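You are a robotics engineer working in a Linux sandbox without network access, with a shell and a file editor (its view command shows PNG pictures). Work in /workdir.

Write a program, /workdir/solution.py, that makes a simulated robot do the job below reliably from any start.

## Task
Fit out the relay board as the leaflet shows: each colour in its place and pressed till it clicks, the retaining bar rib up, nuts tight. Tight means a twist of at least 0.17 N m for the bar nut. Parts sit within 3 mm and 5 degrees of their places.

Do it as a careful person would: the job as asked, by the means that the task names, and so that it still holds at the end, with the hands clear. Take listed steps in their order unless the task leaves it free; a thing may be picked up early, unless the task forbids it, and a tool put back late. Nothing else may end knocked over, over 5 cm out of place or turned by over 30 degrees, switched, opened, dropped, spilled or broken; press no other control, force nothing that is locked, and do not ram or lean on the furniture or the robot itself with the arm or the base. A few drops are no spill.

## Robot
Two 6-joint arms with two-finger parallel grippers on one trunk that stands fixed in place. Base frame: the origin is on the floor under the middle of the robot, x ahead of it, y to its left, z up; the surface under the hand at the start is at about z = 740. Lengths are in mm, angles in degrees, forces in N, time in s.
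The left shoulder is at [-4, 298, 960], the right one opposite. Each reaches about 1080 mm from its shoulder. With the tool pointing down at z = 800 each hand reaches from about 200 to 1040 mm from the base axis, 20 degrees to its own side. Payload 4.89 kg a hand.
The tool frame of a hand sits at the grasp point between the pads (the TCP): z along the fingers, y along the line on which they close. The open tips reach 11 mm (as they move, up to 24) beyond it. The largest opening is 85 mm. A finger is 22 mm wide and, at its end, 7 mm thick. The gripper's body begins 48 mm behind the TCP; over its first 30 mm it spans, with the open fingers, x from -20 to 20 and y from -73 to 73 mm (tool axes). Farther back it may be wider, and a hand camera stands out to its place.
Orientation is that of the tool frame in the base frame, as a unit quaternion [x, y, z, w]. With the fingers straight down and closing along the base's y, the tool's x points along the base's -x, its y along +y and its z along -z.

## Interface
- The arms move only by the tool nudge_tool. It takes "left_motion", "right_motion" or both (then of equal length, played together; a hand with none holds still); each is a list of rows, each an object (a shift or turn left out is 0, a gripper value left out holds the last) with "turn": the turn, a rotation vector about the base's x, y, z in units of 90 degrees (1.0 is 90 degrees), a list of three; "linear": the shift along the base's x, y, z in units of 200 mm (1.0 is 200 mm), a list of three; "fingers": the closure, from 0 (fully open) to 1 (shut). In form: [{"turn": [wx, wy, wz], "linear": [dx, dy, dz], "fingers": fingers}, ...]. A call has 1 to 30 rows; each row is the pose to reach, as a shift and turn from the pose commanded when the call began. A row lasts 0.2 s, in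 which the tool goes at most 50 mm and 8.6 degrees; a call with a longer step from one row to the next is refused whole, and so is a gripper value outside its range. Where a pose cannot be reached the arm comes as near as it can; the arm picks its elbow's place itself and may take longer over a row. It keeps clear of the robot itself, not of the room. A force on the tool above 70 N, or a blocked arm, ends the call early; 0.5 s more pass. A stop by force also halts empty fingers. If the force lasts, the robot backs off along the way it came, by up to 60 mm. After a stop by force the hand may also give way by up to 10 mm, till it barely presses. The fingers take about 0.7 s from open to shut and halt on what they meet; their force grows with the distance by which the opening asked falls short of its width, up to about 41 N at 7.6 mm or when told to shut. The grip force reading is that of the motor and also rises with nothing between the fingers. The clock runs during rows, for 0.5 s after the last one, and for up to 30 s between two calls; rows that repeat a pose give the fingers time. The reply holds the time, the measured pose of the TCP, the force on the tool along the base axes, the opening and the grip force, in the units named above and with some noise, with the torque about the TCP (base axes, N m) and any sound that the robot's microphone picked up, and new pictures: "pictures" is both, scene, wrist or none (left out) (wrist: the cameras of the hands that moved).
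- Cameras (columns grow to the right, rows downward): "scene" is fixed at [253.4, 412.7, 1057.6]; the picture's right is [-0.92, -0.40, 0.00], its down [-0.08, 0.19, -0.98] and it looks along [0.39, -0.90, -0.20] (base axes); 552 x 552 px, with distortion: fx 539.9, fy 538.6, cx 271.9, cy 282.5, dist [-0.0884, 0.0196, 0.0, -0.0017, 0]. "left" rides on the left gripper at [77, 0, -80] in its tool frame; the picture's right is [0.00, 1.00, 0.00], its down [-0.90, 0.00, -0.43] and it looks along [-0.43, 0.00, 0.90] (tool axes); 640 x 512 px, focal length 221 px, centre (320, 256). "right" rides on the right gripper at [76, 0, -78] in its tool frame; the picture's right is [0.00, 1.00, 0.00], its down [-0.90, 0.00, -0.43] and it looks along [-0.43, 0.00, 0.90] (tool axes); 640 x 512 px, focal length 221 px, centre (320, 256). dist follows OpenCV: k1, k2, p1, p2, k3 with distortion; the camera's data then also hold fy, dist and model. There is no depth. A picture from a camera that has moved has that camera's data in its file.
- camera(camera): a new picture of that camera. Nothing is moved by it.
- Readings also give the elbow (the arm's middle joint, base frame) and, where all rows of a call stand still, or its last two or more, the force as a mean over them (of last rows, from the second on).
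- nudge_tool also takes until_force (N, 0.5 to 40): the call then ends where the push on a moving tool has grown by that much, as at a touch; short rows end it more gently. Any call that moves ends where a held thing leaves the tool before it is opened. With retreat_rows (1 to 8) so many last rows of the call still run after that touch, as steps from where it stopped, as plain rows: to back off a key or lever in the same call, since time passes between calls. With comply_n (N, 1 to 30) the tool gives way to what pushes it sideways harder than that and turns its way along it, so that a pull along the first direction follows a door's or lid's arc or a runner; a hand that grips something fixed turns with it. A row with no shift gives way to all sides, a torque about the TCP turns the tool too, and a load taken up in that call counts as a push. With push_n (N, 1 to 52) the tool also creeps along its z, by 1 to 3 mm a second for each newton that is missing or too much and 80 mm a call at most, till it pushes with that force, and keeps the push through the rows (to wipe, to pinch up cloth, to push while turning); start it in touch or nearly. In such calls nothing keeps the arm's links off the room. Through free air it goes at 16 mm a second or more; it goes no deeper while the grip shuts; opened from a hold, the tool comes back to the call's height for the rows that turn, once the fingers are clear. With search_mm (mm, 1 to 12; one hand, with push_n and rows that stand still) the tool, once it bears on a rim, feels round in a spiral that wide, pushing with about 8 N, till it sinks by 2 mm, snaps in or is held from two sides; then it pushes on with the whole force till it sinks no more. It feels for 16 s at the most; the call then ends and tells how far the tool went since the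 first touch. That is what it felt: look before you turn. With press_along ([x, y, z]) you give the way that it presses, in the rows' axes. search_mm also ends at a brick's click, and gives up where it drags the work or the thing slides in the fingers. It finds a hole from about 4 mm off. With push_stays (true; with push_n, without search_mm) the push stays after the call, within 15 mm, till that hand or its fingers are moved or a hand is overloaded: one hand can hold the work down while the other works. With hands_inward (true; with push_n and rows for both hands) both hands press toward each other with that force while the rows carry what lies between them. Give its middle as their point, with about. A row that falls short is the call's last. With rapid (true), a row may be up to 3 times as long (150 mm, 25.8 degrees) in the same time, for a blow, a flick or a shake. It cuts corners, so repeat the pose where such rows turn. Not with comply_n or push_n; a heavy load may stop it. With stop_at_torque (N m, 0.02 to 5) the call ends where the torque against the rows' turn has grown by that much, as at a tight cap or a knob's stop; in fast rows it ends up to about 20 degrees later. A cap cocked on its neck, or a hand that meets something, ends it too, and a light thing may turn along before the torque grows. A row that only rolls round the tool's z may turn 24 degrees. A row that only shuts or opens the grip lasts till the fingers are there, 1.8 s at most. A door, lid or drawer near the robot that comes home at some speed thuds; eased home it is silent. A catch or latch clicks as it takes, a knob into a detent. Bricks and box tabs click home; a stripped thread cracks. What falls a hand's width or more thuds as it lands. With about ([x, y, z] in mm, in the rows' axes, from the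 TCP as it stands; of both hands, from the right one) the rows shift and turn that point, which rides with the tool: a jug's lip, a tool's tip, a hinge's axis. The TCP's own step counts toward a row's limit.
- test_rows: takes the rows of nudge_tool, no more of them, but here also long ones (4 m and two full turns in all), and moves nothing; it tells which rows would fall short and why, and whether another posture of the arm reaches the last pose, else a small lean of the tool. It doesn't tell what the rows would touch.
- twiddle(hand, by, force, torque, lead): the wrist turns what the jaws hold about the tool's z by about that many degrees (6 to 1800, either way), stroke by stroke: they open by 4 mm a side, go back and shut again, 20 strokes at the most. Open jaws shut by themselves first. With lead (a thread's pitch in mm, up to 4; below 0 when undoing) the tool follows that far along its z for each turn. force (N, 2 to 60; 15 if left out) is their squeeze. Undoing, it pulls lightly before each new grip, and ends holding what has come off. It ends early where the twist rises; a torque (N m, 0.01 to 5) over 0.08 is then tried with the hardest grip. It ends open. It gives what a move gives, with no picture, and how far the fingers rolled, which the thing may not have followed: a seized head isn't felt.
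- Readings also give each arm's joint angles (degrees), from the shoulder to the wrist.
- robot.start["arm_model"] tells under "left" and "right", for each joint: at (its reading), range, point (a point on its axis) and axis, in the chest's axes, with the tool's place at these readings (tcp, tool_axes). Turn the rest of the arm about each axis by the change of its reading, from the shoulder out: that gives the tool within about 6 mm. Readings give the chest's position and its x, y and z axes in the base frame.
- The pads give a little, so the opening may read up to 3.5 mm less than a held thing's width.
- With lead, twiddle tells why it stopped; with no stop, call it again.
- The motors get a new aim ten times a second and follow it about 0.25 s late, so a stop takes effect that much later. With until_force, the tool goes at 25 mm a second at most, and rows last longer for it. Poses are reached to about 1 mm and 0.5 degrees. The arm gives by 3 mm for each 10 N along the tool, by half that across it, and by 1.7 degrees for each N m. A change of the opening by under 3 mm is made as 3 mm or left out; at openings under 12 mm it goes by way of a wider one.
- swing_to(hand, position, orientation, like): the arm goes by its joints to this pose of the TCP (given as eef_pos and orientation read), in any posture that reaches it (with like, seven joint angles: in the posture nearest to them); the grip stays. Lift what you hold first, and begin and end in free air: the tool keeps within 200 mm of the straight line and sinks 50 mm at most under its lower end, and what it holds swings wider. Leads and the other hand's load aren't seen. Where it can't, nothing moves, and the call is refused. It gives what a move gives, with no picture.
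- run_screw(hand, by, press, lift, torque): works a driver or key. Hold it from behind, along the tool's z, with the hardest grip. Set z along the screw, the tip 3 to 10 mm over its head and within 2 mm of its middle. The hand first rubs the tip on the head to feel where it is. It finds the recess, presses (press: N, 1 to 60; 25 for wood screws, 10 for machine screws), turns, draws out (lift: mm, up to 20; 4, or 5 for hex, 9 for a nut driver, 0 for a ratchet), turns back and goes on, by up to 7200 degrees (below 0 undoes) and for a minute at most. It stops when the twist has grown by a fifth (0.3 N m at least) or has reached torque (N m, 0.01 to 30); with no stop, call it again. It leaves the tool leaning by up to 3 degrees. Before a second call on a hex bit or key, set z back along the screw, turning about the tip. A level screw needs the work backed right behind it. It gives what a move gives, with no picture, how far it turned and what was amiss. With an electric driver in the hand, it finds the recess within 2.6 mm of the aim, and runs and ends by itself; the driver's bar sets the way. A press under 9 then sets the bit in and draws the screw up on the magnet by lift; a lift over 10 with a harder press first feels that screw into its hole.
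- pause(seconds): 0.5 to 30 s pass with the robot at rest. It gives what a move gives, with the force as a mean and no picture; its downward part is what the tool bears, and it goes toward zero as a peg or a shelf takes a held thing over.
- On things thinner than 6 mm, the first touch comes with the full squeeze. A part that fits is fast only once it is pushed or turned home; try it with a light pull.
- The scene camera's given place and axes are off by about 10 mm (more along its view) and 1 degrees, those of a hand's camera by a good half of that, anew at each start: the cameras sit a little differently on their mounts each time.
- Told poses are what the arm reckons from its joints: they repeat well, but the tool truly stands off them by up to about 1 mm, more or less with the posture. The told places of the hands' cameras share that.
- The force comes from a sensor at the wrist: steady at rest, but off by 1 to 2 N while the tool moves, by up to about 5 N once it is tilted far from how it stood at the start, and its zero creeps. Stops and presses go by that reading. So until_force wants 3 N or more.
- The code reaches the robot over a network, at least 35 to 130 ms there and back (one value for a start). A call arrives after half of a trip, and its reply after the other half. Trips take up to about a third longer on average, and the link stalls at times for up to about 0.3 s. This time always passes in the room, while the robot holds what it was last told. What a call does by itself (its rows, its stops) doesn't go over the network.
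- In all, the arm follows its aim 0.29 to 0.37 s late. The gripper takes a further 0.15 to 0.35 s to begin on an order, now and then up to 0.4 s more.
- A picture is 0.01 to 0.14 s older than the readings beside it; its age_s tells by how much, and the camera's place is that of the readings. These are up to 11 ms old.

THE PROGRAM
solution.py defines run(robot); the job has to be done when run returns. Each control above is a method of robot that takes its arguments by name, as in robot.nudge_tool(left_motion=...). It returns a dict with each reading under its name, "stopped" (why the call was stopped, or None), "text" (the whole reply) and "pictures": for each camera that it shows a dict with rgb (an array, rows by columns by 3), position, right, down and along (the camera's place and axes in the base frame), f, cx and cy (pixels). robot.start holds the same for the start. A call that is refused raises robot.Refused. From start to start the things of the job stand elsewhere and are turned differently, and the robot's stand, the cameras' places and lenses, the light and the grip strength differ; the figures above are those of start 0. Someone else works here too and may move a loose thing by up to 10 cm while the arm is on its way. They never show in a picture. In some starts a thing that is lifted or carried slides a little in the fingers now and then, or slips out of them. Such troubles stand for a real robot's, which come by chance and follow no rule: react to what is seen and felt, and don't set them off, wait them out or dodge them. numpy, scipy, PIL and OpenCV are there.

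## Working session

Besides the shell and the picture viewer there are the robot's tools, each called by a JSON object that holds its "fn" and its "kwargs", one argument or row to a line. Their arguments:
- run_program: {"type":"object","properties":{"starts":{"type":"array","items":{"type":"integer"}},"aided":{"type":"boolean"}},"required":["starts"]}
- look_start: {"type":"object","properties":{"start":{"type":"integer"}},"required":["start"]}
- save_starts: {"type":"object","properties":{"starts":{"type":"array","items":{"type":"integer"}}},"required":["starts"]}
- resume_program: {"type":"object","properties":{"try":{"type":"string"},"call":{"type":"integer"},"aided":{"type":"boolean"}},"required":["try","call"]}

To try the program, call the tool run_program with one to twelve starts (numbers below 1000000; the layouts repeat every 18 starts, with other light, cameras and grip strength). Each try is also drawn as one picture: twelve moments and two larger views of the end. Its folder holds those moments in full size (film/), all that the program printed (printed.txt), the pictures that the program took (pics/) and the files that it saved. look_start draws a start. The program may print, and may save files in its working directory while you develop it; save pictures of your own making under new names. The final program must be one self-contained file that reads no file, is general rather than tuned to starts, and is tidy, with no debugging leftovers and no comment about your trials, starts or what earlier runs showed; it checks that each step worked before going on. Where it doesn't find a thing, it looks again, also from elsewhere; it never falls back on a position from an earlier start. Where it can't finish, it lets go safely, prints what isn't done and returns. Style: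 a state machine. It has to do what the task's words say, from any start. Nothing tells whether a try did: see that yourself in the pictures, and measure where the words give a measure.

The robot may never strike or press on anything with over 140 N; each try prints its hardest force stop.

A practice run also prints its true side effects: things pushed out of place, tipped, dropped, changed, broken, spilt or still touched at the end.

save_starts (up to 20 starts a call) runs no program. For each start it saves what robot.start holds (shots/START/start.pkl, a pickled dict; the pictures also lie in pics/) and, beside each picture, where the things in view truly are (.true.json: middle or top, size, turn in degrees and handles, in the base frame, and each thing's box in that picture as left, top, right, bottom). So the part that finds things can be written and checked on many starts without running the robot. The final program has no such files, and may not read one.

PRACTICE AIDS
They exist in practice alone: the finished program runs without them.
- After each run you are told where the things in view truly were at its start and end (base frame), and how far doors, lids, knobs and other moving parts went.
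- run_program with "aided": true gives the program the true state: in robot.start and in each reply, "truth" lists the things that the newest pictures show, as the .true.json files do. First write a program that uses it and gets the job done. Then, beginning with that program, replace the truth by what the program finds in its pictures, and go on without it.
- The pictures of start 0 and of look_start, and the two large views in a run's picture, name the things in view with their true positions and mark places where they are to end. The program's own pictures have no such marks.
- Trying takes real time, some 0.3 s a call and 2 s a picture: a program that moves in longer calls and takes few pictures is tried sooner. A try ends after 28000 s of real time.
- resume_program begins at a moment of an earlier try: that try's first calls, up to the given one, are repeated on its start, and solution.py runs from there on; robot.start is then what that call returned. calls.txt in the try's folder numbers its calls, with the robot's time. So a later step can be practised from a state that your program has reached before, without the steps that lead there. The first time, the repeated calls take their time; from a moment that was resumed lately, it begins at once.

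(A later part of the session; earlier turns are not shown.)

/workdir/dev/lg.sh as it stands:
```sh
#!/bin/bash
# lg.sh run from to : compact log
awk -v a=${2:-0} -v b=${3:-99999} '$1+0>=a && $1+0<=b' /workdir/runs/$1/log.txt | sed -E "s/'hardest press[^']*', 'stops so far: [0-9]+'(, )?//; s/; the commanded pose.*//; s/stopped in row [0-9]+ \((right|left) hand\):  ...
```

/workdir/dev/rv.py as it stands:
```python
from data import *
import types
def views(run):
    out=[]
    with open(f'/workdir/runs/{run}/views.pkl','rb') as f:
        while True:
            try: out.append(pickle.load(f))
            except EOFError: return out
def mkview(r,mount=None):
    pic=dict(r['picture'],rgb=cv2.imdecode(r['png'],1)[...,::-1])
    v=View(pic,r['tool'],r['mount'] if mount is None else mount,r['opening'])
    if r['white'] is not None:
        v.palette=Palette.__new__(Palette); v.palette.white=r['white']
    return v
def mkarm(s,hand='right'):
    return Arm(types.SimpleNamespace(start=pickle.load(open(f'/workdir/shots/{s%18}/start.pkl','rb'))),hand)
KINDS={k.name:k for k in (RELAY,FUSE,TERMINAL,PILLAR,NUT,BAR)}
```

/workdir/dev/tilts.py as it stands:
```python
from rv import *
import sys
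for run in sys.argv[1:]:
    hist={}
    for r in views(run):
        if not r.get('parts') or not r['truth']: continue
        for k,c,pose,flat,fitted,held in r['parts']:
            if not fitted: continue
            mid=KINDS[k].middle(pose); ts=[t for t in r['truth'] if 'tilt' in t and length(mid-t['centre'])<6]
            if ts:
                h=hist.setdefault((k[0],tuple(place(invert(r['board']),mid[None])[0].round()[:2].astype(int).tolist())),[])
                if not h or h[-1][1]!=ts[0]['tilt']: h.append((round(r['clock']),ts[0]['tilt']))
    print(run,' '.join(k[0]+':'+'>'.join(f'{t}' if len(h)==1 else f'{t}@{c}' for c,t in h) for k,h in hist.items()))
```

```bash
cd /workdir; for r in runs/026_*; do echo "== $r studies $(grep -ac "^ *[0-9.]* study" $r/log.txt) leant $(grep -ac leant $r/log.txt)"; grep -a "RAISED" $r/log.txt | sed -E 's/a move was stopped: stopped in row//' | cut -c1-110 | head -7; done; dev/py dev/tilts.py $(ls runs | grep 026_); dev/lg.sh 026_start212 0 260 | head -24; grep -a "strokes" runs/026_start213/log.txt | head -2 | cut -c1-200
```

```text
== runs/026_start212 studies 8 leant 0
  115.6 study RAISED Trouble('the orange relay is not where it seemed to be') call 24
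  188.4 search RAISED Trouble('the orange relay is not to be seen') call 39
  278.2 study RAISED Trouble('the orange relay is not where it seemed to be') call 54
  354.0 search RAISED Trouble('the orange relay is not to be seen') call 69
  439.1 study RAISED Trouble('the orange relay is not where it seemed to be') call 84
  516.2 search RAISED Trouble('the orange relay is not to be seen') call 99
  594.6 study RAISED Trouble('the orange relay is not where it seemed to be') call 114
== runs/026_start213 studies 7 leant 0
  170.3 study RAISED Trouble('the orange relay is not where it seemed to be') call 39
 1387.2 take RAISED Trouble('the fingers shut to 28 mm, not on the black nut') call 449
== runs/026_start214 studies 8 leant 0
  160.5 take RAISED Trouble('the fingers shut to 0 mm, not on the orange relay') call 38
  364.7 carry RAISED Trouble(' 4 (right hand): the held thing left the tool; the comman call 98
== runs/026_start215 studies 3 leant 0
== runs/026_start216 studies 2 leant 0
== runs/026_start221 studies 28 leant 0
  299.4 carry RAISED Trouble(' 17 (right hand): the held thing left the tool; the comma call 91
== runs/026_start222 studies 2 leant 0
== runs/026_start229 studies 7 leant 0
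  330.6 carry RAISED Trouble(' 6 (right hand): the held thing left the tool; the comman call 98
  379.2 approach RAISED Trouble('the blue relay is not where it was') call 107
 1156.0 carry RAISED Trouble(' 7 (right hand): the held thing left the tool; the comman call 367
 1801.8 carry RAISED Trouble(' 5 (right hand): the held thing left the tool; the comman call 528
026_start212 
026_start213 r:0 r:0 r:0 r:0 f:0 f:0 f:0 t:0 t:0 t:0 t:0 p:0 p:0 b:0 n:0 n:0
026_start214 r:0@343>1@1394 r:0 r:0 r:0@674>1@1427 f:0 f:0 f:0 t:0 t:0 t:0 t:0 p:0 p:0 b:0 n:0 n:0
026_start215 r:0@188>3@1206 r:0 r:0 r:0 f:0 f:0 f:0 t:0 t:0 t:0 t:0 p:0 p:0 b:0 n:0 n:0
026_start216 r:0@183>2@1133 r:0 r:0 r:0 f:0 f:0 f:2 t:0 t:0 t:0 t:0 p:0 p:0 b:0 n:0 n:0
026_start221 r:0 r:0
026_start222 r:0@208>1@1119 r:0 r:0 r:0 f:0 f:0 f:0 t:0 t:0 t:0 t:0 p:0 p:0 b:0 n:0 n:0
026_start229 r:0@226>1@1466 r:0 r:0 r:0 f:1 f:1 f:1 t:0 t:0 t:0 t:1 p:0 p:0 b:0 n:0 n:0
 0.0 find_board [585.5 -557.6 1071.2] op 85.3 #0
 3.8 park_other_arm [585.5 -557.6 1071.2] op 85.3 #1
 6.5 confirm_board [655.8 -365.3 928.4] op 85.3 #2
 30.5 calibrate_camera [612.2 -345.2 872.4] op 85.3 #8
 66.5  [742.8 -370.3 763.8] op 0.0 ["TOUCH
 68.2 map_table board [631.4 -342.7 753.8] -0.04 mount [81.8 25.7 -82.8] parts 16 #20
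 68.2 choose orange relay at [11 165 10] up 0.0 w28 gap8 lean 30>60 to [0 200] up 1 #20
 101.1 refine approach relay v17 1.22 shift [16.2 -11.6 0] turn [-0 0 1.3] err [17.4 5.9 0.3]
 115.6 fit_flat orange relay v18 0.60 at [10.3 165.3 10.5] z-row [1.0, 0.0, 0.0] err [0.8 17.6 0.3]
 115.6 fit_freely orange relay v18 0.59 at [10.5 165.8 12.4] z-row [1.0, 0.05, 0.07] err [0.9 18.1 2.2]
 115.6 study RAISED Trouble('the orange relay is not where it seemed to be') call 24
 136.0 find_stray orange relay v21 0.51 at [-5.2 143.7 28.1] z-row [0.28, -0.89, -0.37] err [-14.7 -4 17.9]
 188.4 search RAISED Trouble('the orange relay is not to be seen') call 39
 247.3 find_stray orange relay v35 1.01 at [-2.6 160.9 10.6] z-row [1.0, 0.0, 0.0] err [-12.1 13.2 0.4]
 1519.4       . tighten off [0.1 1.  3.5] turn 150.8 op 37.3 ['fingers rolled: 1050.0', 'strokes: 7', '1050.0']
 1582.9       . tighten off [0.  0.8 1.4] turn 150.4 op 35.1 ['fingers rolled: 900.0', 'strokes: 6', '900.0']
```

```bash
cd /workdir; dev/lg.sh 026_start221 270 620 | head -30
```

```text
 279.7 refine approach relay v25 1.29 shift [1.2 0.9 0] turn [-0 0 -0.4] err [1.1 -1.1 0.6]
 299.4  carry off [6.1 8.5 79.7] turn 50.8 op 5.3 ['the held thing left the tool
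 299.4 carry RAISED Trouble('a move was stopped: the held thing left the tool; the comma call 91
 315.2 find_stray blue relay v26 1.29 at [104.4 287.7 14.4] z-row [-0.01, 1.0, 0.02] err [0.3 -1 0.5]
 332.0 fit_flat blue relay v29 1.26 at [104.3 287.6 14] z-row [0.0, 1.0, 0.0] err [0.2 -1.1 0.1]
 332.0 fit_freely blue relay v29 1.26 at [104.2 287.6 14.2] z-row [-0.01, 1.0, 0.01] err [0.1 -1.1 0.3]
 332.0 study flat True #99
 332.0 choose blue relay at [104 288 14] up 0.0 w21 gap8 lean 15>15 to [82 290] up 0 #99
 340.8 refine approach relay v32 1.30 shift [-0.6 -0.3 0] turn [0 0 -0.6] err [-0.4 -1.4 0.1]
 359.8  set_down off [0 0.1 0.3] turn 0.3 op 20.8 ["TOUCH
 363.1 set_down flat False #109
 375.6 fit_flat blue relay v33 1.27 at [100.6 300.1 14] z-row [0.0, 1.0, 0.0] err [0.5 -0.6 0.1]
 375.6 fit_freely blue relay v33 1.27 at [100.5 300.1 14.3] z-row [-0.02, 1.0, 0.01] err [0.5 -0.6 0.4]
 375.6 study flat True #112
 375.6 choose blue relay at [101 300 14] up 0.0 w21 gap8 lean 15>15 to [82 290] up 0 #112
 385.1 refine approach relay v36 1.30 shift [-0.2 -0.5 0] turn [0 -0 -0.6] err [0.3 -1.1 0.1]
 401.2  set_down off [0 0.3 6.2] turn 0.4 op 20.8 ["TOUCH
 404.6 set_down flat False #122
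 417.2 fit_flat blue relay v37 1.27 at [99.4 299.5 14] z-row [0.0, 1.0, 0.0] err [0.3 -1.1 0.1]
 417.2 fit_freely blue relay v37 1.26 at [99.4 299.6 14.1] z-row [-0.0, 1.0, 0.0] err [0.3 -1.1 0.2]
 417.2 study flat True #125
 417.2 choose blue relay at [99 300 14] up 0.0 w21 gap8 lean 15>15 to [82 290] up 0 #125
 427.0 refine approach relay v40 1.30 shift [-0.6 -0.5 0] turn [0 0 -0.4] err [-0.2 -1.6 0.1]
 445.7  set_down off [0.2 -0.1 0.6] turn 0.3 op 21.1 ["TOUCH
 449.0 set_down flat False #135
 461.4 fit_flat blue relay v41 1.27 at [100.5 299.7 14] z-row [0.0, 1.0, 0.0] err [0.4 -0.9 0.1]
 461.4 fit_freely blue relay v41 1.27 at [100.5 299.7 14.3] z-row [-0.01, 1.0, 0.01] err [0.4 -0.9 0.3]
 461.4 study flat True #138
 461.4 choose blue relay at [101 300 14] up 0.0 w21 gap8 lean 15>15 to [82 290] up 0 #138
 470.9 refine approach relay v44 1.30 shift [-0.2 -0.4 0] turn [-0 -0 -0.2] err [0.2 -1.3 0.1]
```

```bash
cd /workdir; ls; ls dev dev/src bak; wc -l dev/src/*.py; mkdir -p bak/src_07; cp dev/src/*.py bak/src_07/
```

```text
bak
data
dev
pics
runs
shots
solution.py
start0
bak:
src_01
src_02
src_03
src_04
src_05
src_06

dev:
base.py
bg.py
board0.pkl
build.sh
collect.py
core.py
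data.py
dbg.py
dbg2.py
det.py
det2.py
ed.py
exp_common.py
fitboard.py
lg.sh
log.py
mem.py
mont.py
plan_test.py
py
rv.py
shots.py
showmap.py
slides.py
src
stress.py
stuck.py
t1.py
t10.py
t11.py
t12.py
t13.py
t14.py
t15.py
t2.py
t3.py
t4.py
t5.py
t6.py
t7.py
t8.py
t9.py
tilts.py
v.py

dev/src:
10_geometry.py
20_arm.py
30_view.py
40_board.py
45_colour.py
50_parts.py
52_fit.py
55_map.py
60_plan.py
65_grips.py
70_bench.py
80_job.py
   125 dev/src/10_geometry.py
   219 dev/src/20_arm.py
    98 dev/src/30_view.py
   142 dev/src/40_board.py
    47 dev/src/45_colour.py
   154 dev/src/50_parts.py
   130 dev/src/52_fit.py
   213 dev/src/55_map.py
   125 dev/src/60_plan.py
   216 dev/src/65_grips.py
   225 dev/src/70_bench.py
   490 dev/src/80_job.py
  2184 total
```

```bash
cd /workdir; cat dev/src/80_job.py
```

```text
# --------------------------------------------------------------------------- the state machine

SEARCH_WIDTHS = (3, 5)   # of the spirals in which a way in is felt for
PLUG_PUSHES = (20, 30, 40)       # N, tried in turn till a plug has snapped in
NUT_LEAD, NUT_THREAD = 1.0, 6.0  # how far a nut goes in one turn, and in all
NUT_TORQUE = 0.33        # N m asked of the wrist, which leaves well over the 0.17 that is due
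SETBACKS, STATES = 14, 200       # allowed for each step


class Job:
    """Each state is a method that does its share and returns the next state, or None."""

    def __init__(self, robot):
        self.robot = robot
        self.arms = [Arm(robot, hand) for hand in ('right', 'left')]
        self.overviews = [arm.view() for arm in self.arms]
        self.ruled_out = []      # places that seemed to hold what was sought, and did not
        self.views = []
        self.todo = leaflet()
        self.bench = self.arm = self.part = self.plan = None
        self.setbacks = self.vain_searches = self.states = 0

    def run(self):
        state = self.find_board
        while state:
            self.states += 1
            if self.setbacks > SETBACKS or self.states > STATES:
                state = self.withdraw
            try:
                state = state()
            except Exception as trouble:     # a refused call or any other fault is a setback too
                print(f'{state.__name__}: {trouble}')
                state = self.after_setback(state)
        for step in self.todo:
            print('not done:', step)

    def after_setback(self, state):
        self.setbacks += 1
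        if state == self.withdraw:
            return None
        return self.recover if self.bench and self.bench.parts else self.find_board

    @property
    def step(self):
        return self.todo[0]

    @property
    def goal(self):
        return self.bench.board @ self.step.place

    @property
    def doubt(self):
        """How far a sighting's rating may fall short; it grows while a part cannot be found."""
        return min(0.2 + 0.07 * self.vain_searches, 0.45)

    @property
    def holding(self):
        return -4 < self.arm.opening - self.plan.width < 2.5

    @property
    def held_pose(self):
        return self.arm.pose @ invert(self.plan.grip)

    @property
    def height(self):
        """How far the held part is above its target."""
        return origin(self.held_pose)[2] - origin(self.plan.target)[2]

    def above_target(self, height):
        """The pose of the tool that has the held part so far above its target."""
        return shift(z=height) @ self.plan.target @ self.plan.grip

    # getting to know the bench

    def find_board(self):
        """Find the board in the hands' pictures, going toward the likeliest place until sure."""
        for _ in range(8):
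            board, match = guess_board(self.overviews, (650, 0), 750, TABLE_LEVEL + BOARD_HEIGHT, 5.0,
                                       self.ruled_out)
            self.arms.sort(key=lambda arm: length(origin(board) - arm.shoulder))
            arm = self.arms[0]
            way = np.r_[origin(board)[:2], TABLE_LEVEL + 340] - origin(arm.pose)
            far = length(way[:2]) > 110
            way[:2] *= 110 / max(length(way[:2]), 110)
            if match < 0.7 and far and arm.solve(shift(*way) @ arm.pose)[1]:
                self.overviews.append(arm.move(shift(*way) @ arm.pose, 30, look=True))
            elif match < 0.55:
                self.ruled_out.append(origin(board))
            else:
                self.arm = arm
                self.bench = Bench(arm, board @ turn(Z, 180 * (board[:3, 0] @ origin(board) < 0)))
                return self.park_other_arm
        raise Trouble('the board is not in sight')

    def park_other_arm(self):
        """Draw the arm that is farther from the board out of the way."""
        idle, space = self.arms[1], self.bench.space()
        for x, y in ((380, 420), (330, 330), (380, 200)):
            parked = shift(x, -y * idle.side, TABLE_LEVEL + 310) @ DOWN
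            way = route(idle, space, idle.pose, parked, [FULL_OPENING])
            if way is not None:
                idle.follow(way)
                break
        return self.confirm_board

    def confirm_board(self):
        """Make sure of the board by its sockets."""
        bench = self.bench
        for yaw in (0, 60, -60):
            for view in bench.look_at(origin(bench.board), 260, yaw):
                guess, _ = guess_board([view], origin(bench.board), 190, origin(bench.board)[2], 2.0)
                board, sockets = best_fit(board_in_view(view, guess @ turn(Z, angle)) for angle in (0, 180))
                if sockets >= 5:
                    bench.board, self.views = board, [view]
                    return self.calibrate_camera
                self.overviews.append(view)
        self.ruled_out.append(origin(bench.board))
        raise Trouble('that is not the board')

    def calibrate_camera(self):
        """Find how the camera sits on the hand, by looking at the sockets from all sides."""
        bench, boards = self.bench, [self.bench.board]
        for yaw, pitch in ((-80, 20), (-140, 0), (0, 22), (0, -20), (80, 20), (130, 0)):
            for view in bench.look_at(origin(bench.board), 205, yaw, pitch):
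                board, sockets = board_in_view(view, bench.board, 14)
                if sockets >= 4:
                    self.views.append(view)
                    boards.append(board)
        if len(boards) < 3:
            raise Trouble('too few views show the sockets')
        self.arm.mount, bench.board = calibrate(self.views, boards, self.arm.mount)
        return self.map_table

    def map_table(self):
        """Look the table over, feel its level, and find the parts."""
        bench, arm = self.bench, self.arm
        views = self.views + bench.look_over()
        bench.draw_map(views)
        level = self.feel_table() + BOARD_HEIGHT
        arm.mount, bench.board = calibrate(views, [bench.board] * len(views), arm.mount, level)
        bench.draw_map(views)
        bench.take_stock(views)
        self.views, self.ruled_out = [], []
        return self.choose

    def feel_table(self):
        """The table's level, by a touch of the shut fingers on a bare spot near the board."""
        bench, arm, space = self.bench, self.arm, self.bench.space()
        x, y, yaw = grid(np.arange(-200.0, 180, 10), np.arange(-300.0, 300, 10), (0, 90, -90))
        tools = bench.table @ shift(x, y, tip_reach(0) + 2) @ turn(Z, yaw) @ DOWN
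        room, inland = space.room(origin(tools)[:, None])
        costs = np.hypot(x, y) + abs(yaw) / 3 + 300 * ramp(np.minimum(room, inland - 20), 32, 12)
        for k in admitted(costs, lambda some: Planner(arm, space, None).takes(tools[some], 0, ROOMY)):
            bench.go(hover(tools[k]), 1, look=False)
            arm.feel(hover(tools[k], 5), 4, 6)
            met = arm.feel(hover(tools[k], -8), 0.5, 3.5)
            level = origin(arm.pose)[2] - tip_reach(0)
            arm.move(hover(tools[k]))
            if met and abs(level - bench.level) < 4:
                return level
        return bench.level

    # choosing and finding the next part

    def choose(self):
        """Decide which part to take next, and how."""
        self.part = None
        if not self.todo:
            return self.withdraw
        bench, step = self.bench, self.step
        parts = [part for part in bench.loose if (part.kind, part.colour) == (step.kind, step.colour)]
        parts.sort(key=lambda part: length(part.middle - origin(self.goal)))
        if not parts:
            return self.search
        circuit = footprint(rectangle(*CIRCUIT_HALF))
        on_board = [part for part in bench.loose if (bench.outline(part, 0) & circuit).any()]
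        choices = [(part, self.goal if part in parts else None) for part in on_board or parts]
        for part, goal in choices:
            if (part.flat or part.views) and self.adopt(part, goal, (ROOMY, NARROW)):
                return self.approach
            if not part.views:
                self.part = part
                return self.study
        for part, goal in choices:
            if self.adopt(part, goal, (TIGHT,)):
                return self.approach
        self.part = choices[0][0]
        return self.make_room

    def adopt(self, part, goal, rooms, away_from=None):
        """Make a plan for a part, and tell whether there is one."""
        self.part, planner = part, self.bench.planner(part)
        if away_from:
            planner.space.open_top = planner.space.open_top & ~self.bench.around(away_from.middle, 110)
        for pose in part.kind.readings(part.pose):
            self.plan = planner.plan(pose, goal, rooms)
            if self.plan:
                part.pose = pose
                return True
        return False

    def make_room(self):
        """Move the nearest neighbour away from a part that the hand cannot get at."""
        bench, hemmed = self.bench, self.part
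        near = [part for part in bench.loose
                if part is not hemmed and (bench.outline(part, 0) & bench.around(hemmed.middle, 110)).any()]
        for part in sorted(near, key=lambda part: length(part.middle - hemmed.middle)):
            if self.adopt(part, None, (ROOMY, NARROW, TIGHT), hemmed):
                return self.approach if part.flat or part.views else self.study
        self.part = hemmed
        raise Trouble(f'there is no way to take the {hemmed}')

    def study(self):
        """Look at the part closely from three sides, and fit it afresh."""
        bench, part, ground = self.bench, self.part, self.bench.ground()
        part.views = bench.screen(bench.look_round(part.middle, 240 if part.kind is BAR else 195), part.colour)
        if not part.views:
            raise Trouble(f'the {part} cannot be looked at')
        if part.kind is BAR:
            pose, rating = fit_bar(part.views, part.pose, ground)
        else:
            sighting = (part.views, part.kind, part.colour)
            pose, rating = fit_flat(*sighting, np.r_[part.middle[:2], bench.level])
            slanted = best_fit([fit_freely(*sighting, part.middle, ground),
                                refine_freely(*sighting, part.pose, 2, 8, ground)])
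            on_table = ground.clearance(place(pose, part.kind.shape.probes)) > -1
            part.flat = on_table and rating > slanted[1] - 0.07
            pose, rating = (pose, rating) if part.flat else slanted
        if rating < part.kind.rating - self.doubt:
            self.ruled_out.append(part.middle)
            raise Trouble(f'the {part} is not where it seemed to be')
        part.pose = pose
        return self.choose

    def search(self):
        """Look for a part round where it was last known to be, and then all over the table."""
        bench, lost = self.bench, self.part
        if lost in bench.loose:
            bench.forget(lost)
        sought, self.part = lost or self.step, None
        if not bench.missing()[sought.kind, sought.colour]:
            return self.choose
        where = bench.map.open_top.copy()
        for spot in self.ruled_out[-3:]:
            where &= ~bench.around(spot, 12)
        if lost:
            spot = np.r_[lost.middle[:2], bench.level + BOARD_HEIGHT]
            if bench.retrieve(bench.look_round(spot, 250), lost.kind, lost.colour,
                              where & bench.around(spot, 190), self.doubt):
                return self.choose
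        yaw = (0, 50, -50)[self.vain_searches % 3]
        if bench.retrieve(bench.look_over(yaw) + bench.look_round(origin(bench.board), 230),
                          sought.kind, sought.colour, where, self.doubt):
            return self.choose
        self.vain_searches += 1
        self.ruled_out = []
        raise Trouble(f'the {sought.colour} {sought.kind.name} is not to be seen')

    # handling a part

    def approach(self):
        """Go above the grip, and make sure by a picture that the part lies as it should."""
        bench, part, plan = self.bench, self.part, self.plan
        views = bench.screen([bench.go(hover(part.pose @ plan.grip), plan.opening)], part.colour)
        if part.flat:
            pose, _ = refine_flat(views, part.kind, part.colour, part.pose, 2, 4)
        else:
            pose, _ = refine_freely(views + part.views, part.kind, part.colour, part.pose, 1, 2.5, bench.ground())
        match, moved = Match(views[0], part.kind, part.colour, pose), part.offset(pose)
        allowance = self.doubt + 0.1 if part.views else 0.1
        unlike = match.share > 0.3 and match(pose) < part.kind.rating - allowance
        if not part.views and (unlike or moved > 4.5):
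            return self.study
        if unlike:
            self.ruled_out.append(part.middle)
            raise Trouble(f'the {part} is not where it was')
        tools, part.pose = np.array([part.pose, pose]) @ plan.grip, pose
        free = bench.planner(part).takes(tools, plan.width, (plan.room[0], TIGHT[1]))
        return self.take if moved < 6 and (free[1] or free[0] and moved < 3) else self.choose

    def take(self):
        """Come down round the part, shut the fingers and lift."""
        arm, part, plan = self.arm, self.part, self.plan
        tool = part.pose @ plan.grip
        arm.move(hover(tool, HOVER - 8), 6)
        arm.feel(tool, 2.5, 5)
        miss = place(invert(tool), origin(arm.pose)[None])[0]
        if length(miss) > 3.5:
            raise Trouble(f'the fingers met something beside the {part}')
        arm.set_fingers(0)
        if not self.holding:
            opening = arm.opening
            arm.set_fingers(plan.opening)
            raise Trouble(f'the fingers shut to {opening:.0f} mm, not on the {part}')
        plan.grip = plan.grip @ shift(miss[0], 0, miss[2])
        self.bench.pick_up(part)
        arm.move(hover(tool), 8)
        return self.carry

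    def carry(self):
        """Bring the part above its target."""
        part, plan = self.part, self.plan
        height = max(HOVER, self.step.entry + 20) if plan.final else HOVER
        self.bench.go(self.above_target(height), load=place(invert(plan.grip), part.kind.shape.surface),
                      look=False)
        self.make_sure_of_hold()
        if not plan.final:
            return self.set_down
        return {NUT: self.start_nut, PILLAR: self.slip_on, BAR: self.slip_on}.get(part.kind, self.plug_in)

    def make_sure_of_hold(self):
        if not self.holding:
            raise Trouble(f'the {self.part} has left the fingers')

    def set_down(self):
        """Lower the part till it touches the table, and let go."""
        for height, step, force in ((8, 4, 6), (-6, 0.5, 3), (-20, 0.5, 3)):
            if self.arm.feel(self.above_target(height), step, force):
                break
        if self.height > 14:
            raise Trouble('the spot on the table is not free')
        square = abs(self.plan.rest[2, :3]).max() > 0.999
        as_planned = abs(self.height) < 3.5 and not self.setbacks
        self.let_go(self.plan.target, ROOMY[0])
        self.part.flat = square and as_planned and self.part.kind is not BAR
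        return self.choose

    def let_go(self, pose, gap):
        self.arm.set_fingers(self.plan.width + 2 * gap)
        self.bench.put_down(pose)
        self.arm.move(shift(z=HOVER) @ self.arm.pose, 10)

    # fitting a part

    def lower_to_entry(self):
        """Lower the part from above its socket or stud till it meets that, or is a little way in."""
        arm, entry = self.arm, self.step.entry
        if self.height < entry + 5:
            arm.move(shift(z=entry + 8 - self.height) @ arm.pose, 5)
        if not arm.feel(self.above_target(entry + 6), 4, 6):
            arm.feel(self.above_target(entry - 8), 0.6, 4)

    def plug_in(self):
        """Feel a plug into its socket, hold it upright there and push it in."""
        arm = self.arm
        arm.heard_snap = False
        for width in SEARCH_WIDTHS:
            self.lower_to_entry()
            arm.feel_round(width, 8)
            self.make_sure_of_hold()
            entered = self.height < RIM_HEIGHT - 1.8
            if entered or arm.heard_snap:
                break
        upright = shift(*origin(self.held_pose) - origin(self.plan.target)) @ self.above_target(0)
        arm.move(upright)
        arm.feel(shift(z=-35) @ upright, 1.2, PLUG_PUSHES[0] + 4)
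        if not entered and not arm.heard_snap:
            raise Trouble(f'the {self.step} did not go in')
        self.let_go(self.plan.target, IN_SOCKET[0])
        self.part.fitted = arm.heard_snap
        return self.press_home

    def press_home(self):
        """Press on a plug's top with the shut fingers, so that it has snapped in and sits square."""
        arm, part, grip = self.arm, self.part, self.plan.grip
        top = part.pose @ shift(*Z * (part.kind.size[2] + tip_reach(0)) - origin(grip)) @ grip
        arm.set_fingers(1)
        met = arm.feel(shift(z=6) @ top, 4, 6) or arm.feel(shift(z=-4) @ top, 0.8, 4)
        for force in PLUG_PUSHES if met else ():
            arm.feel(shift(z=-32) @ top, 1.1, force)
            if arm.heard_snap:
                break
        part.fitted = met and arm.heard_snap
        arm.move(shift(z=35) @ top)
        if not part.fitted:
            raise Trouble(f'the {self.step} did not snap in')
        return self.check

    def slip_on(self):
        """Feel a pillar or the bar over the studs, and push it down to its seat."""
        arm, entry = self.arm, self.step.entry
        for width in SEARCH_WIDTHS:
            self.lower_to_entry()
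            if self.height < entry - 7:
                arm.feel(self.above_target(-2), 2, 4)
            if self.height > 1.5:
                arm.feel_round(width, 12)
            if 1.5 < self.height < entry - 4:
                arm.feel(shift(z=-self.height - 20) @ arm.pose, 1.2, 22)
            self.make_sure_of_hold()
            if self.height < 2.5:
                self.let_go(self.plan.target, IN_SOCKET[0])
                self.part.fitted = True
                return self.check
        raise Trouble(f'the {self.step} did not go down')

    def start_nut(self):
        """Feel a nut onto its stud, where it sinks as far as its thread begins."""
        for width in SEARCH_WIDTHS:
            self.lower_to_entry()
            if self.height > self.step.entry - 4:
                self.arm.feel_round(width, 8)
            self.make_sure_of_hold()
            if self.height < self.step.entry - 3:
                return self.tighten
        raise Trouble(f'the {self.step} did not go on')

    def tighten(self):
        """Run the nut down its stud until the twist rises; take it off again if it will not seat."""
        arm = self.arm
        tight, run_down = False, 0.0
        while not tight and run_down < 1.7 * NUT_THREAD:
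            tight, angle = arm.twiddle(1080, NUT_TORQUE, NUT_LEAD)
            run_down += max(angle, 90) / 360 * NUT_LEAD
        if tight and (run_down > NUT_THREAD - 1 or self.height < 1.5):
            self.let_go(self.plan.target, IN_SOCKET[0] + 2)
            self.part.fitted = True
            return self.check
        for _ in range(4):
            if not self.holding:
                arm.twiddle(-1080, 2 * NUT_TORQUE, -NUT_LEAD)
        raise Trouble(f'the {self.step} did not seat')

    def check(self):
        """Make sure by pictures that the part stays in its place."""
        bench, part = self.bench, self.part

        def in_place(views):
            pose, rating = refine_flat(bench.screen(views, part.colour, part), part.kind, part.colour,
                                       part.pose, 1, 0, 5)
            return rating > 0.5 and part.offset(pose) < 5

        view = self.arm.move(self.arm.pose, look=True)
        bench.notice(view)
        if not in_place([view]) and not in_place(bench.look_round(part.middle, 210)):
            part.fitted = False
            raise Trouble(f'the {self.step} has not stayed there')
        return self.tick_off

    def tick_off(self):
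        """Count the step as done."""
        print('done:', self.todo.pop(0))
        self.ruled_out, self.arm.missed = [], []
        self.setbacks = self.vain_searches = self.states = 0
        return self.choose

    # setbacks

    def recover(self):
        """Back off after a setback, and go on from how things are then."""
        bench, arm = self.bench, self.arm
        arm.read(self.robot.pause(seconds=1))
        if bench.held and not self.holding:
            self.part.pose = self.held_pose
            bench.forget(self.part)
        rise = max(bench.level + 110 - origin(arm.pose)[2], 0)
        if rise > 1:
            arm.move(hover(arm.pose, rise), 8)
        if self.part and self.part.fitted:
            return self.tick_off
        return self.put_aside if bench.held else self.search if self.todo else self.withdraw

    def put_aside(self):
        """Find a spot on the table for a part that cannot go where it was meant to."""
        bench, part, plan = self.bench, self.part, self.plan
        if not plan.final:
            taken = footprint(place(invert(bench.table) @ plan.target, part.kind.shape.corners), 15)
            bench.map.heights[taken] = PILLAR.size[2]
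        target = bench.planner(part).spot(plan.rest, plan.grip, plan.width, self.arm.pose)
        if target is None:
            raise Trouble(f'there is no spot for the {part}')
        plan.target, plan.final = target, False
        return self.carry

    def withdraw(self):
        """Let go of anything that is still held, on whatever is below it, and take the hand away."""
        bench, arm = self.bench, self.arm
        if bench is None:
            return None
        if bench.held:
            arm.feel(shift(z=bench.level - origin(arm.pose)[2]) @ arm.pose, 4, 4)
            self.let_go(self.held_pose, NARROW[0])
        bench.look_at(origin(bench.board), 330)
        return None


def run(robot):
    Job(robot).run()
```

```bash
cd /workdir; cat dev/src/10_geometry.py dev/src/20_arm.py dev/src/30_view.py
```

```text
"""Fit out the relay board as its leaflet shows.

One arm does the job and the other is parked.  The board is found first and serves to calibrate
the hand camera.  The table is then surveyed, and a state machine takes the leaflet's steps in
their order: look at the part, stand it up on a free spot if it needs that, take it from above,
fit it, and check the result.  Lengths are in mm and angles in degrees; poses are 4 x 4 matrices.
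"""
import collections
import functools
import itertools
import math
from dataclasses import dataclass, field

import cv2
import numpy as np
from scipy import ndimage
from scipy.optimize import least_squares
from scipy.spatial.transform import Rotation


# ---------------------------------------------------------------------------------- geometry

X, Y, Z = np.eye(3)


class Trouble(Exception):
    """A step did not work."""


def shift(x=0.0, y=0.0, z=0.0):
    """Pure translations; the arguments broadcast."""
    offset = np.stack(np.broadcast_arrays(x, y, z), -1)
    pose = np.tile(np.eye(4), offset.shape[:-1] + (1, 1))
    pose[..., :3, 3] = offset
    return pose


def spin(vector):
    """Pure rotations from rotation vectors."""
    vector = np.asarray(vector, float)
    pose = np.tile(np.eye(4), vector.shape[:-1] + (1, 1))
    matrix = Rotation.from_rotvec(vector.reshape(-1, 3), degrees=True).as_matrix()
    pose[..., :3, :3] = matrix.reshape(vector.shape[:-1] + (3, 3))
    return pose


def turn(axis, angle):
    """Pure rotations about one axis; the angle broadcasts."""
    return spin(np.asarray(angle, float)[..., None] * axis)


def frame(x_axis, y_axis, z_axis, origin):
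    pose = shift(*np.moveaxis(np.asarray(origin, float), -1, 0))
    pose[..., :3, :3] = np.stack([x_axis, y_axis, z_axis], -1)
    return pose


def invert(pose):
    return np.linalg.inv(pose)


def place(pose, points):
    """Points (n x 3) carried by one pose or by a stack of poses."""
    return points @ np.swapaxes(pose[..., :3, :3], -1, -2) + pose[..., None, :3, 3]


def origin(pose):
    return pose[..., :3, 3]


def heading(pose):
    return np.degrees(np.arctan2(pose[..., 1, 0], pose[..., 0, 0]))


def turn_between(first, second):
    """The rotation vector that leads from one pose to the other."""
    return Rotation.from_matrix(second[:3, :3] @ first[:3, :3].T).as_rotvec(degrees=True)


def wrap(angle):
    return (angle + 180) % 360 - 180


def length(vectors):
    return np.linalg.norm(vectors, axis=-1)


def unit(vectors):
    return vectors / np.maximum(length(vectors)[..., None], 1e-9)


def dot(first, second):
    return (first * second).sum(-1)


def grid(*axes):
    """Every combination of the given values, as one array for each axis."""
    return [axis.ravel() for axis in np.meshgrid(*axes, indexing='ij')]


def rectangle(half_x, half_y, z=0.0):
    return np.array([[-half_x, -half_y, z], [half_x, -half_y, z],
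                     [half_x, half_y, z], [-half_x, half_y, z]])


def circle(radius, z=0.0, sides=20):
    angles = np.arange(sides) * 2 * np.pi / sides
    return np.c_[radius * np.cos(angles), radius * np.sin(angles), np.full(sides, z)]


def skin(first, second, spacing):
    """Points all over the convex solid that lies between two matching outlines."""
    def line(a, b):
        return np.linspace(a, b, math.ceil(length(b - a).max() / spacing) + 1)

    patches = [line(line(first[k - 1], first[k]), np.linspace(
        second[k - 1], second[k], len(line(first[k - 1], first[k])))) for k in range(len(first))]
    for outline in (first, second):
        rim = np.vstack([line(outline[k - 1], outline[k]) for k in range(len(outline))])
        patches.append(line(rim, np.broadcast_to(outline.mean(0), rim.shape)))
    points = np.vstack([patch.reshape(-1, 3) for patch in patches])
    return points[np.unique(np.round(points / (0.6 * spacing)), axis=0, return_index=True)[1]]


DOWN = turn(Y, 180.0)


# -------------------------------------------------------------------------------------- arms

FULL_OPENING = 85.0
SHOULDER_BULK = ((0, 153), (260, 230))   # balls that the wrist keeps out of: how far down, and radius


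def tip_reach(opening):
    """How far the fingertips reach beyond the TCP; the fingers ride on 57.5 mm links."""
    return math.sqrt(57.5 ** 2 - (opening / 2 - 5.7) ** 2) - 33.2


def finger_solids(opening):
    """The pads and their backs, each as the two outlines that it lies between."""
    inner, tip = opening / 2, tip_reach(opening)

    def section(half_x, near, far, z):
        return rectangle(half_x, (far - near) / 2, z) + Y * (inner + (near + far) / 2)

    solids = [(section(11, 0, 7.5, tip), section(11, 0, 7.5, tip - 38)),
              (section(8, 5, 8, tip - 14), section(13.5, 2, 20, tip - 42))]
    return solids + [(a * [1, -1, 1], b * [1, -1, 1]) for a, b in solids]


def body_solids(opening):
    """The finger links, the gripper's body and the plug of its lead."""
    inner, tip = opening / 2, tip_reach(opening)
    link = (rectangle(19.5, 15.5, tip - 41) + Y * (inner + 16.5), rectangle(19.5, 30, -90) + Y * 39)
    return [link, (link[0] * [1, -1, 1], link[1] * [1, -1, 1]),
            (rectangle(20, 30, -48), rectangle(30, 36, -78)),
            (circle(39, -78, 12), circle(40, -150, 12)),
            (rectangle(14, 15, -82) - 43 * X, rectangle(14, 15, -122) - 43 * X)]


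def camera_solid():
    """The hand camera's case, with room for how differently it may sit."""
    seat = shift(77, 0, -80) @ turn(Y, -25.5)
    return place(seat, rectangle(15, 15, 2)), place(seat, rectangle(15, 15, -38))


@functools.cache
def hand_points(opening):
    """Points all over the fingers, and all over the rest of the hand."""
    return (np.vstack([skin(*solid, 2.5) for solid in finger_solids(opening)]),
            np.vstack([skin(*solid, 8.0) for solid in body_solids(opening) + [camera_solid()]]))


class Arm:
    """One arm: its kinematics, its last readings and its motion."""

    def __init__(self, robot, hand):
        self.robot, self.hand = robot, hand
        model = robot.start['arm_model'][hand]
        points, axes = np.array(model['point']), np.array(model['axis'])
        self.chest = frame(*np.array(robot.start['chest axes']), robot.start['chest position'])
        self.side = 1.0 if hand == 'right' else -1.0
        self.shoulder = place(self.chest, points[:1])[0]
        self.upper_arm = length(np.cross(points[3] - points[1], axes[1]))
        self.forearm = length(np.cross(points[4] - points[3], axes[1]))
        self.wrist_width = (points[5] - points[4]) @ axes[1]
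        self.wrist_length = length(np.cross(points[6] - points[5], axes[6]))
        self.tool_length = (np.array(model['tcp']) - points[5]) @ np.array(model['tool_axes'][2])
        self.offset = (points[5] - points[0]) @ axes[1]
        self.limits = np.array(model['range'])[[0, 1, 3, 4, 5, 6]] + [3.0, -3.0]
        self.limits[2, 0], self.limits[4] = -20.0, (22.0, 146.0)
        self.missed = []         # poses that the arm has fallen short of
        self.heard_snap = False
        self.read(robot.start)
        picture = robot.start['pictures'][hand]
        camera = frame(picture['right'], picture['down'], picture['along'], picture['position'])
        self.told_mount = invert(self.pose) @ camera
        self.mount = self.told_mount.copy()

    # readings

    def read(self, reply):
        self.reply = reply
        self.pose = shift(*reply[self.hand + '_eef_pos'])
        self.pose[:3, :3] = Rotation.from_quat(reply[self.hand + '_orientation']).as_matrix()
        self.opening = reply[self.hand + '_opening']
        self.heard_snap |= any(line.startswith('heard') and 'snap' in line
                               for line in reply.get('text', '').splitlines())
        return reply

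    def view(self):
        """The hand camera's picture in the last reply."""
        picture = self.reply['pictures'][self.hand]
        axes = np.c_[picture['right'], picture['down'], picture['along']]
        tool = self.pose.copy()
        tool[:3, :3] = Rotation.from_matrix(axes @ self.told_mount[:3, :3].T).as_matrix()
        return View(picture, tool, self.mount, self.opening)

    # kinematics

    def wrist_axes(self, position, direction):
        """The wrist's centre, the axis of the pitch joints and the axis of joint 5."""
        centre = position - self.tool_length * direction
        out = centre - self.shoulder
        radius = np.maximum(length(out[..., :2]), abs(self.offset) + 1)
        bearing = np.arctan2(out[..., 1], out[..., 0]) - np.arcsin(self.offset / radius)
        pitch_axis = np.stack([-np.sin(bearing), np.cos(bearing), 0 * bearing], -1)
        return centre, pitch_axis, unit(np.cross(pitch_axis, direction))

    def solve(self, pose, slack=0.0):
        """Joint angles, whether the arm can take them, and points along the links.  Poses that are
        only passed through are given some slack, so that there is a way back from any pose."""
        direction = pose[..., :3, 2]
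        centre, pitch_axis, back = self.wrist_axes(origin(pose), direction)
        ahead = np.cross(pitch_axis, Z)
        wrist_2 = centre + self.wrist_length * back
        wrist_1 = wrist_2 - self.wrist_width * pitch_axis
        out, up = dot(wrist_1 - self.shoulder, ahead), (wrist_1 - self.shoulder)[..., 2]
        cosine = (out ** 2 + up ** 2 - self.upper_arm ** 2 - self.forearm ** 2) / (
            2 * self.upper_arm * self.forearm)
        bend = np.arccos(np.clip(cosine, -1, 1))
        lift = np.arctan2(out, up) - np.arctan2(
            self.forearm * np.sin(bend), self.upper_arm + self.forearm * np.cos(bend))
        roll = np.arctan2(dot(np.cross(back, pose[..., :3, 0]), direction),
                          dot(back, pose[..., :3, 0]))
        joints = np.degrees(np.stack([
            self.side * np.arctan2(ahead[..., 1], ahead[..., 0]), lift, bend,
            lift + bend + np.arctan2(-back[..., 2], -dot(back, ahead)),
            np.arccos(np.clip(self.side * dot(pitch_axis, direction), -1, 1)),
            self.side * roll], -1))
        elbow = wrist_1 - self.forearm * (np.sin(lift + bend)[..., None] * ahead
                                          + np.cos(lift + bend)[..., None] * Z)
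        ends = [(elbow, wrist_1 + 25 * unit(wrist_1 - elbow), 9),
                (wrist_1 - 45 * self.side * pitch_axis, wrist_2, 5),
                (wrist_2 + 30 * back, centre - 10 * back, 5),
                (centre - 45 * direction, centre + 70 * direction, 4)]
        links = np.concatenate([np.linspace(*link, axis=-2) for link in ends], -2)
        good = (((joints > self.limits[:, 0] - slack) & (joints < self.limits[:, 1] + slack)).all(-1)
                & (np.hypot(out, up) < self.upper_arm + self.forearm - 1 + slack))
        for drop, radius in SHOULDER_BULK:
            good &= length(links[..., 9:, :] - self.shoulder + drop * Z).min(-1) > radius - slack
        for missed in () if slack else self.missed:
            good &= (abs(pose - missed)[..., :3, :] > [0.2, 0.2, 0.2, 40]).any((-1, -2))
        return joints, good, links

    def blend(self, first, second, fractions):
        """Poses between two poses: straight for the TCP, and even for the last joint."""
        t = np.asarray(fractions, float)[:, None]
        position = origin(first) * (1 - t) + origin(second) * t
        axis = np.cross(first[:3, 2], second[:3, 2])
        angle = math.degrees(math.atan2(length(axis), first[:3, 2] @ second[:3, 2]))
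        direction = turn(unit(axis), angle * t[:, 0])[:, :3, :3] @ first[:3, 2]
        rolls = self.solve(np.array([first, second]))[0][:, 5]
        roll = np.radians(self.side * (rolls[0] * (1 - t) + rolls[1] * t))
        back = self.wrist_axes(position, direction)[2]
        x_axis = np.cos(roll) * back + np.sin(roll) * np.cross(direction, back)
        return frame(x_axis, np.cross(direction, x_axis), direction, position)

    def trace(self, first, second, step, angle=7.5):
        """The poses after the first up to the second, in steps no longer than those given."""
        fine = self.blend(first, second, np.linspace(0, 1, 13))
        sweep = 12 * max(length(turn_between(a, b)) for a, b in zip(fine, fine[1:]))
        count = max(math.ceil(max(length(origin(second) - origin(first)) / step, sweep / angle)), 1)
        return self.blend(first, second, np.arange(1, count + 1) / count)

    # motion

    def call(self, poses, fingers=None, **options):
        """One call of nudge_tool; the poses count from the pose that was last read."""
        rows = [{'linear': ((origin(pose) - origin(self.pose)) / 200).tolist(),
                 'turn': (turn_between(self.pose, pose) / 90).tolist()} for pose in poses]
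        if fingers is not None:
            rows = [dict(row, fingers=fingers) for row in rows]
        return self.read(self.robot.nudge_tool(**{self.hand + '_motion': rows}, **options))

    def make_sure_of(self, pose):
        if length(origin(self.pose) - origin(pose)) > 9 or length(turn_between(self.pose, pose)) > 6:
            self.missed.append(pose)
            raise Trouble('a move fell short')

    def follow(self, poses, opening=None, look=False):
        """Go through poses, a row for each.  With look, come to rest and return a view."""
        poses = list(poses) + [poses[-1]] * (2 if look else 0)
        fingers = None if opening is None else closure(opening)
        while poses:
            count = len(poses) if len(poses) <= 23 else min(22, len(poses) - 4)
            batch, poses = poses[:count], poses[count:]
            options = {'pictures': 'wrist'} if look and not poses else {}
            reply = self.call(batch, fingers, **options)
            if reply['stopped']:
                raise Trouble('a move was stopped: ' + reply['stopped'])
            self.make_sure_of(batch[-1])
        return self.view() if look else None

    def move(self, pose, step=12.0, **options):
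        """A straight move."""
        return self.follow(self.trace(self.pose, pose, step), **options)

    def set_fingers(self, opening):
        self.call([self.pose] * 3, closure(opening))

    def feel(self, pose, step, force):
        """Go toward a pose until something is met, and tell whether that happened."""
        poses = self.trace(self.pose, pose, max(step, length(origin(pose) - origin(self.pose)) / 29))
        stop = self.call(poses, until_force=force)['stopped']
        if stop and 'force on the tool changed' not in stop:
            raise Trouble('a move was stopped: ' + stop)
        if not stop:
            self.make_sure_of(pose)
        return bool(stop)

    def feel_round(self, width, force):
        """Feel round in a spiral for the way in, and follow it down till a force bears."""
        self.call([self.pose] * 5, push_n=force, press_along=[0, 0, -1], search_mm=width)

    def twiddle(self, angle, torque, lead):
        """Turn a nut stroke by stroke.  Tell whether the twist rose to the torque, and how far it went."""
        reply = self.read(self.robot.twiddle(hand=self.hand, by=angle, force=15, torque=torque, lead=lead))
        return 'rose to the torque' in (reply['stopped'] or ''), reply.get('fingers rolled', 0.0)


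def closure(opening):
    return float(np.interp(opening, [0, 17.1, 27.9, 42, 63.9, FULL_OPENING],
                           [1, 0.8, 0.67, 0.5, 0.25, 0]))


# ------------------------------------------------------------------------------------- views

def sample(image, pixels, fill=0.0):
    """An image's values at fractional pixels of any shape."""
    flat = pixels.reshape(-1, 2).astype(np.float32)
    padded = np.pad(flat, ((0, 1024 - len(flat) % 1024), (0, 0))).reshape(-1, 1024, 2)
    values = cv2.remap(image, padded, None, cv2.INTER_LINEAR, borderValue=(fill,) * 4)
    return values.reshape(-1, *image.shape[2:])[:len(flat)].reshape(
        pixels.shape[:-1] + image.shape[2:])


def fill_hull(image, pixels, value):
    """Paint the convex hull of fractional pixels."""
    hull = cv2.convexHull(np.round(np.clip(pixels, -5000, 5000) * 16).astype(np.int32))
    cv2.fillConvexPoly(image, hull, value, cv2.LINE_8, 4)


def disc(radius):
    size = 2 * int(round(radius)) + 1
    return cv2.getStructuringElement(cv2.MORPH_ELLIPSE, (size, size))


class View:
    """A picture from a hand camera, with the pose of the tool that carried it."""

    def __init__(self, picture, tool, mount, opening, palette=None):
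        self.pixels = np.asarray(picture['rgb'], np.uint8)
        self.focal = picture['f']
        self.centre = np.array([picture['cx'], picture['cy']]) - 0.5
        self.tool, self.opening, self.palette = tool, opening, palette
        self.ranges = None
        self.set_mount(mount)

    def set_mount(self, mount):
        """Place the camera on the tool, and work out which pixels the hand leaves free."""
        self.camera = self.tool @ mount
        self.eye = origin(self.camera)
        hand = np.zeros(self.pixels.shape[:2], np.uint8)
        for solid in finger_solids(self.opening) + body_solids(self.opening):
            fill_hull(hand, self.project(place(self.tool, np.vstack(solid))), 1)
        self.free = 1 - cv2.dilate(hand, disc(4)).astype(np.float32)

    def project(self, points, camera=None):
        camera = self.camera if camera is None else camera
        local = (points - origin(camera)) @ camera[:3, :3]
        return self.focal * local[..., :2] / np.maximum(local[..., 2:], 1.0) + self.centre

    def hide_behind(self, things):
        """From now on nothing is seen in or behind these things.  Each is a shape, its pose, and
        whether what lies before it is to be left out as well."""
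        ranges, rays = np.full(self.free.shape, 1e4, np.float32), self.rays
        for shape, pose, wholly in things:
            patch = np.zeros(self.free.shape, np.uint8)
            fill_hull(patch, self.project(place(pose, shape.corners)), 1)
            local = place(invert(pose), np.vstack([self.eye, self.eye + rays[patch > 0]]))
            depth = shape.cast(local[0], local[1:])[0]
            depth[np.isfinite(depth) & wholly] = 1
            ranges[patch > 0] = np.minimum(ranges[patch > 0], np.where(depth > 0, depth, 1e4))
        self.ranges = cv2.erode(ranges, disc(1)) - 2

    def sees(self, points):
        pixels = self.project(points)
        seen = sample(self.free, pixels) > 0.99
        if self.ranges is not None:
            seen &= length(points - self.eye) < sample(self.ranges, np.round(pixels))
        return seen

    @property
    def rays(self):
        """The direction in which each pixel looks."""
        rows, columns = np.indices(self.free.shape, np.float32)
        local = np.stack([columns - self.centre[0], rows - self.centre[1], 0 * rows + self.focal], -1)
        return unit(local) @ self.camera[:3, :3].T

    @property
    def rgb(self):
        return self.pixels.astype(np.float32)

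    @property
    def smooth(self):
        return cv2.GaussianBlur(self.rgb, (0, 0), 0.7)

    @functools.lru_cache(6)
    def tones(self):
        """The picture on a scale on which edges count alike in light and in shade."""
        tones = np.sqrt(self.smooth / self.palette.white + 0.02)
        return 2.5 * tones - 1.5 * tones.mean(-1, keepdims=True)

    @functools.lru_cache(24)
    def likeness(self, colour):
        return self.palette.likeness(self.smooth, colour).astype(np.float32)

    @functools.lru_cache(6)
    def part_maps(self, colour):
        """How much each pixel looks like a colour, and how little like the table."""
        return cv2.merge([self.likeness(colour), 1 - self.likeness('table')])
```

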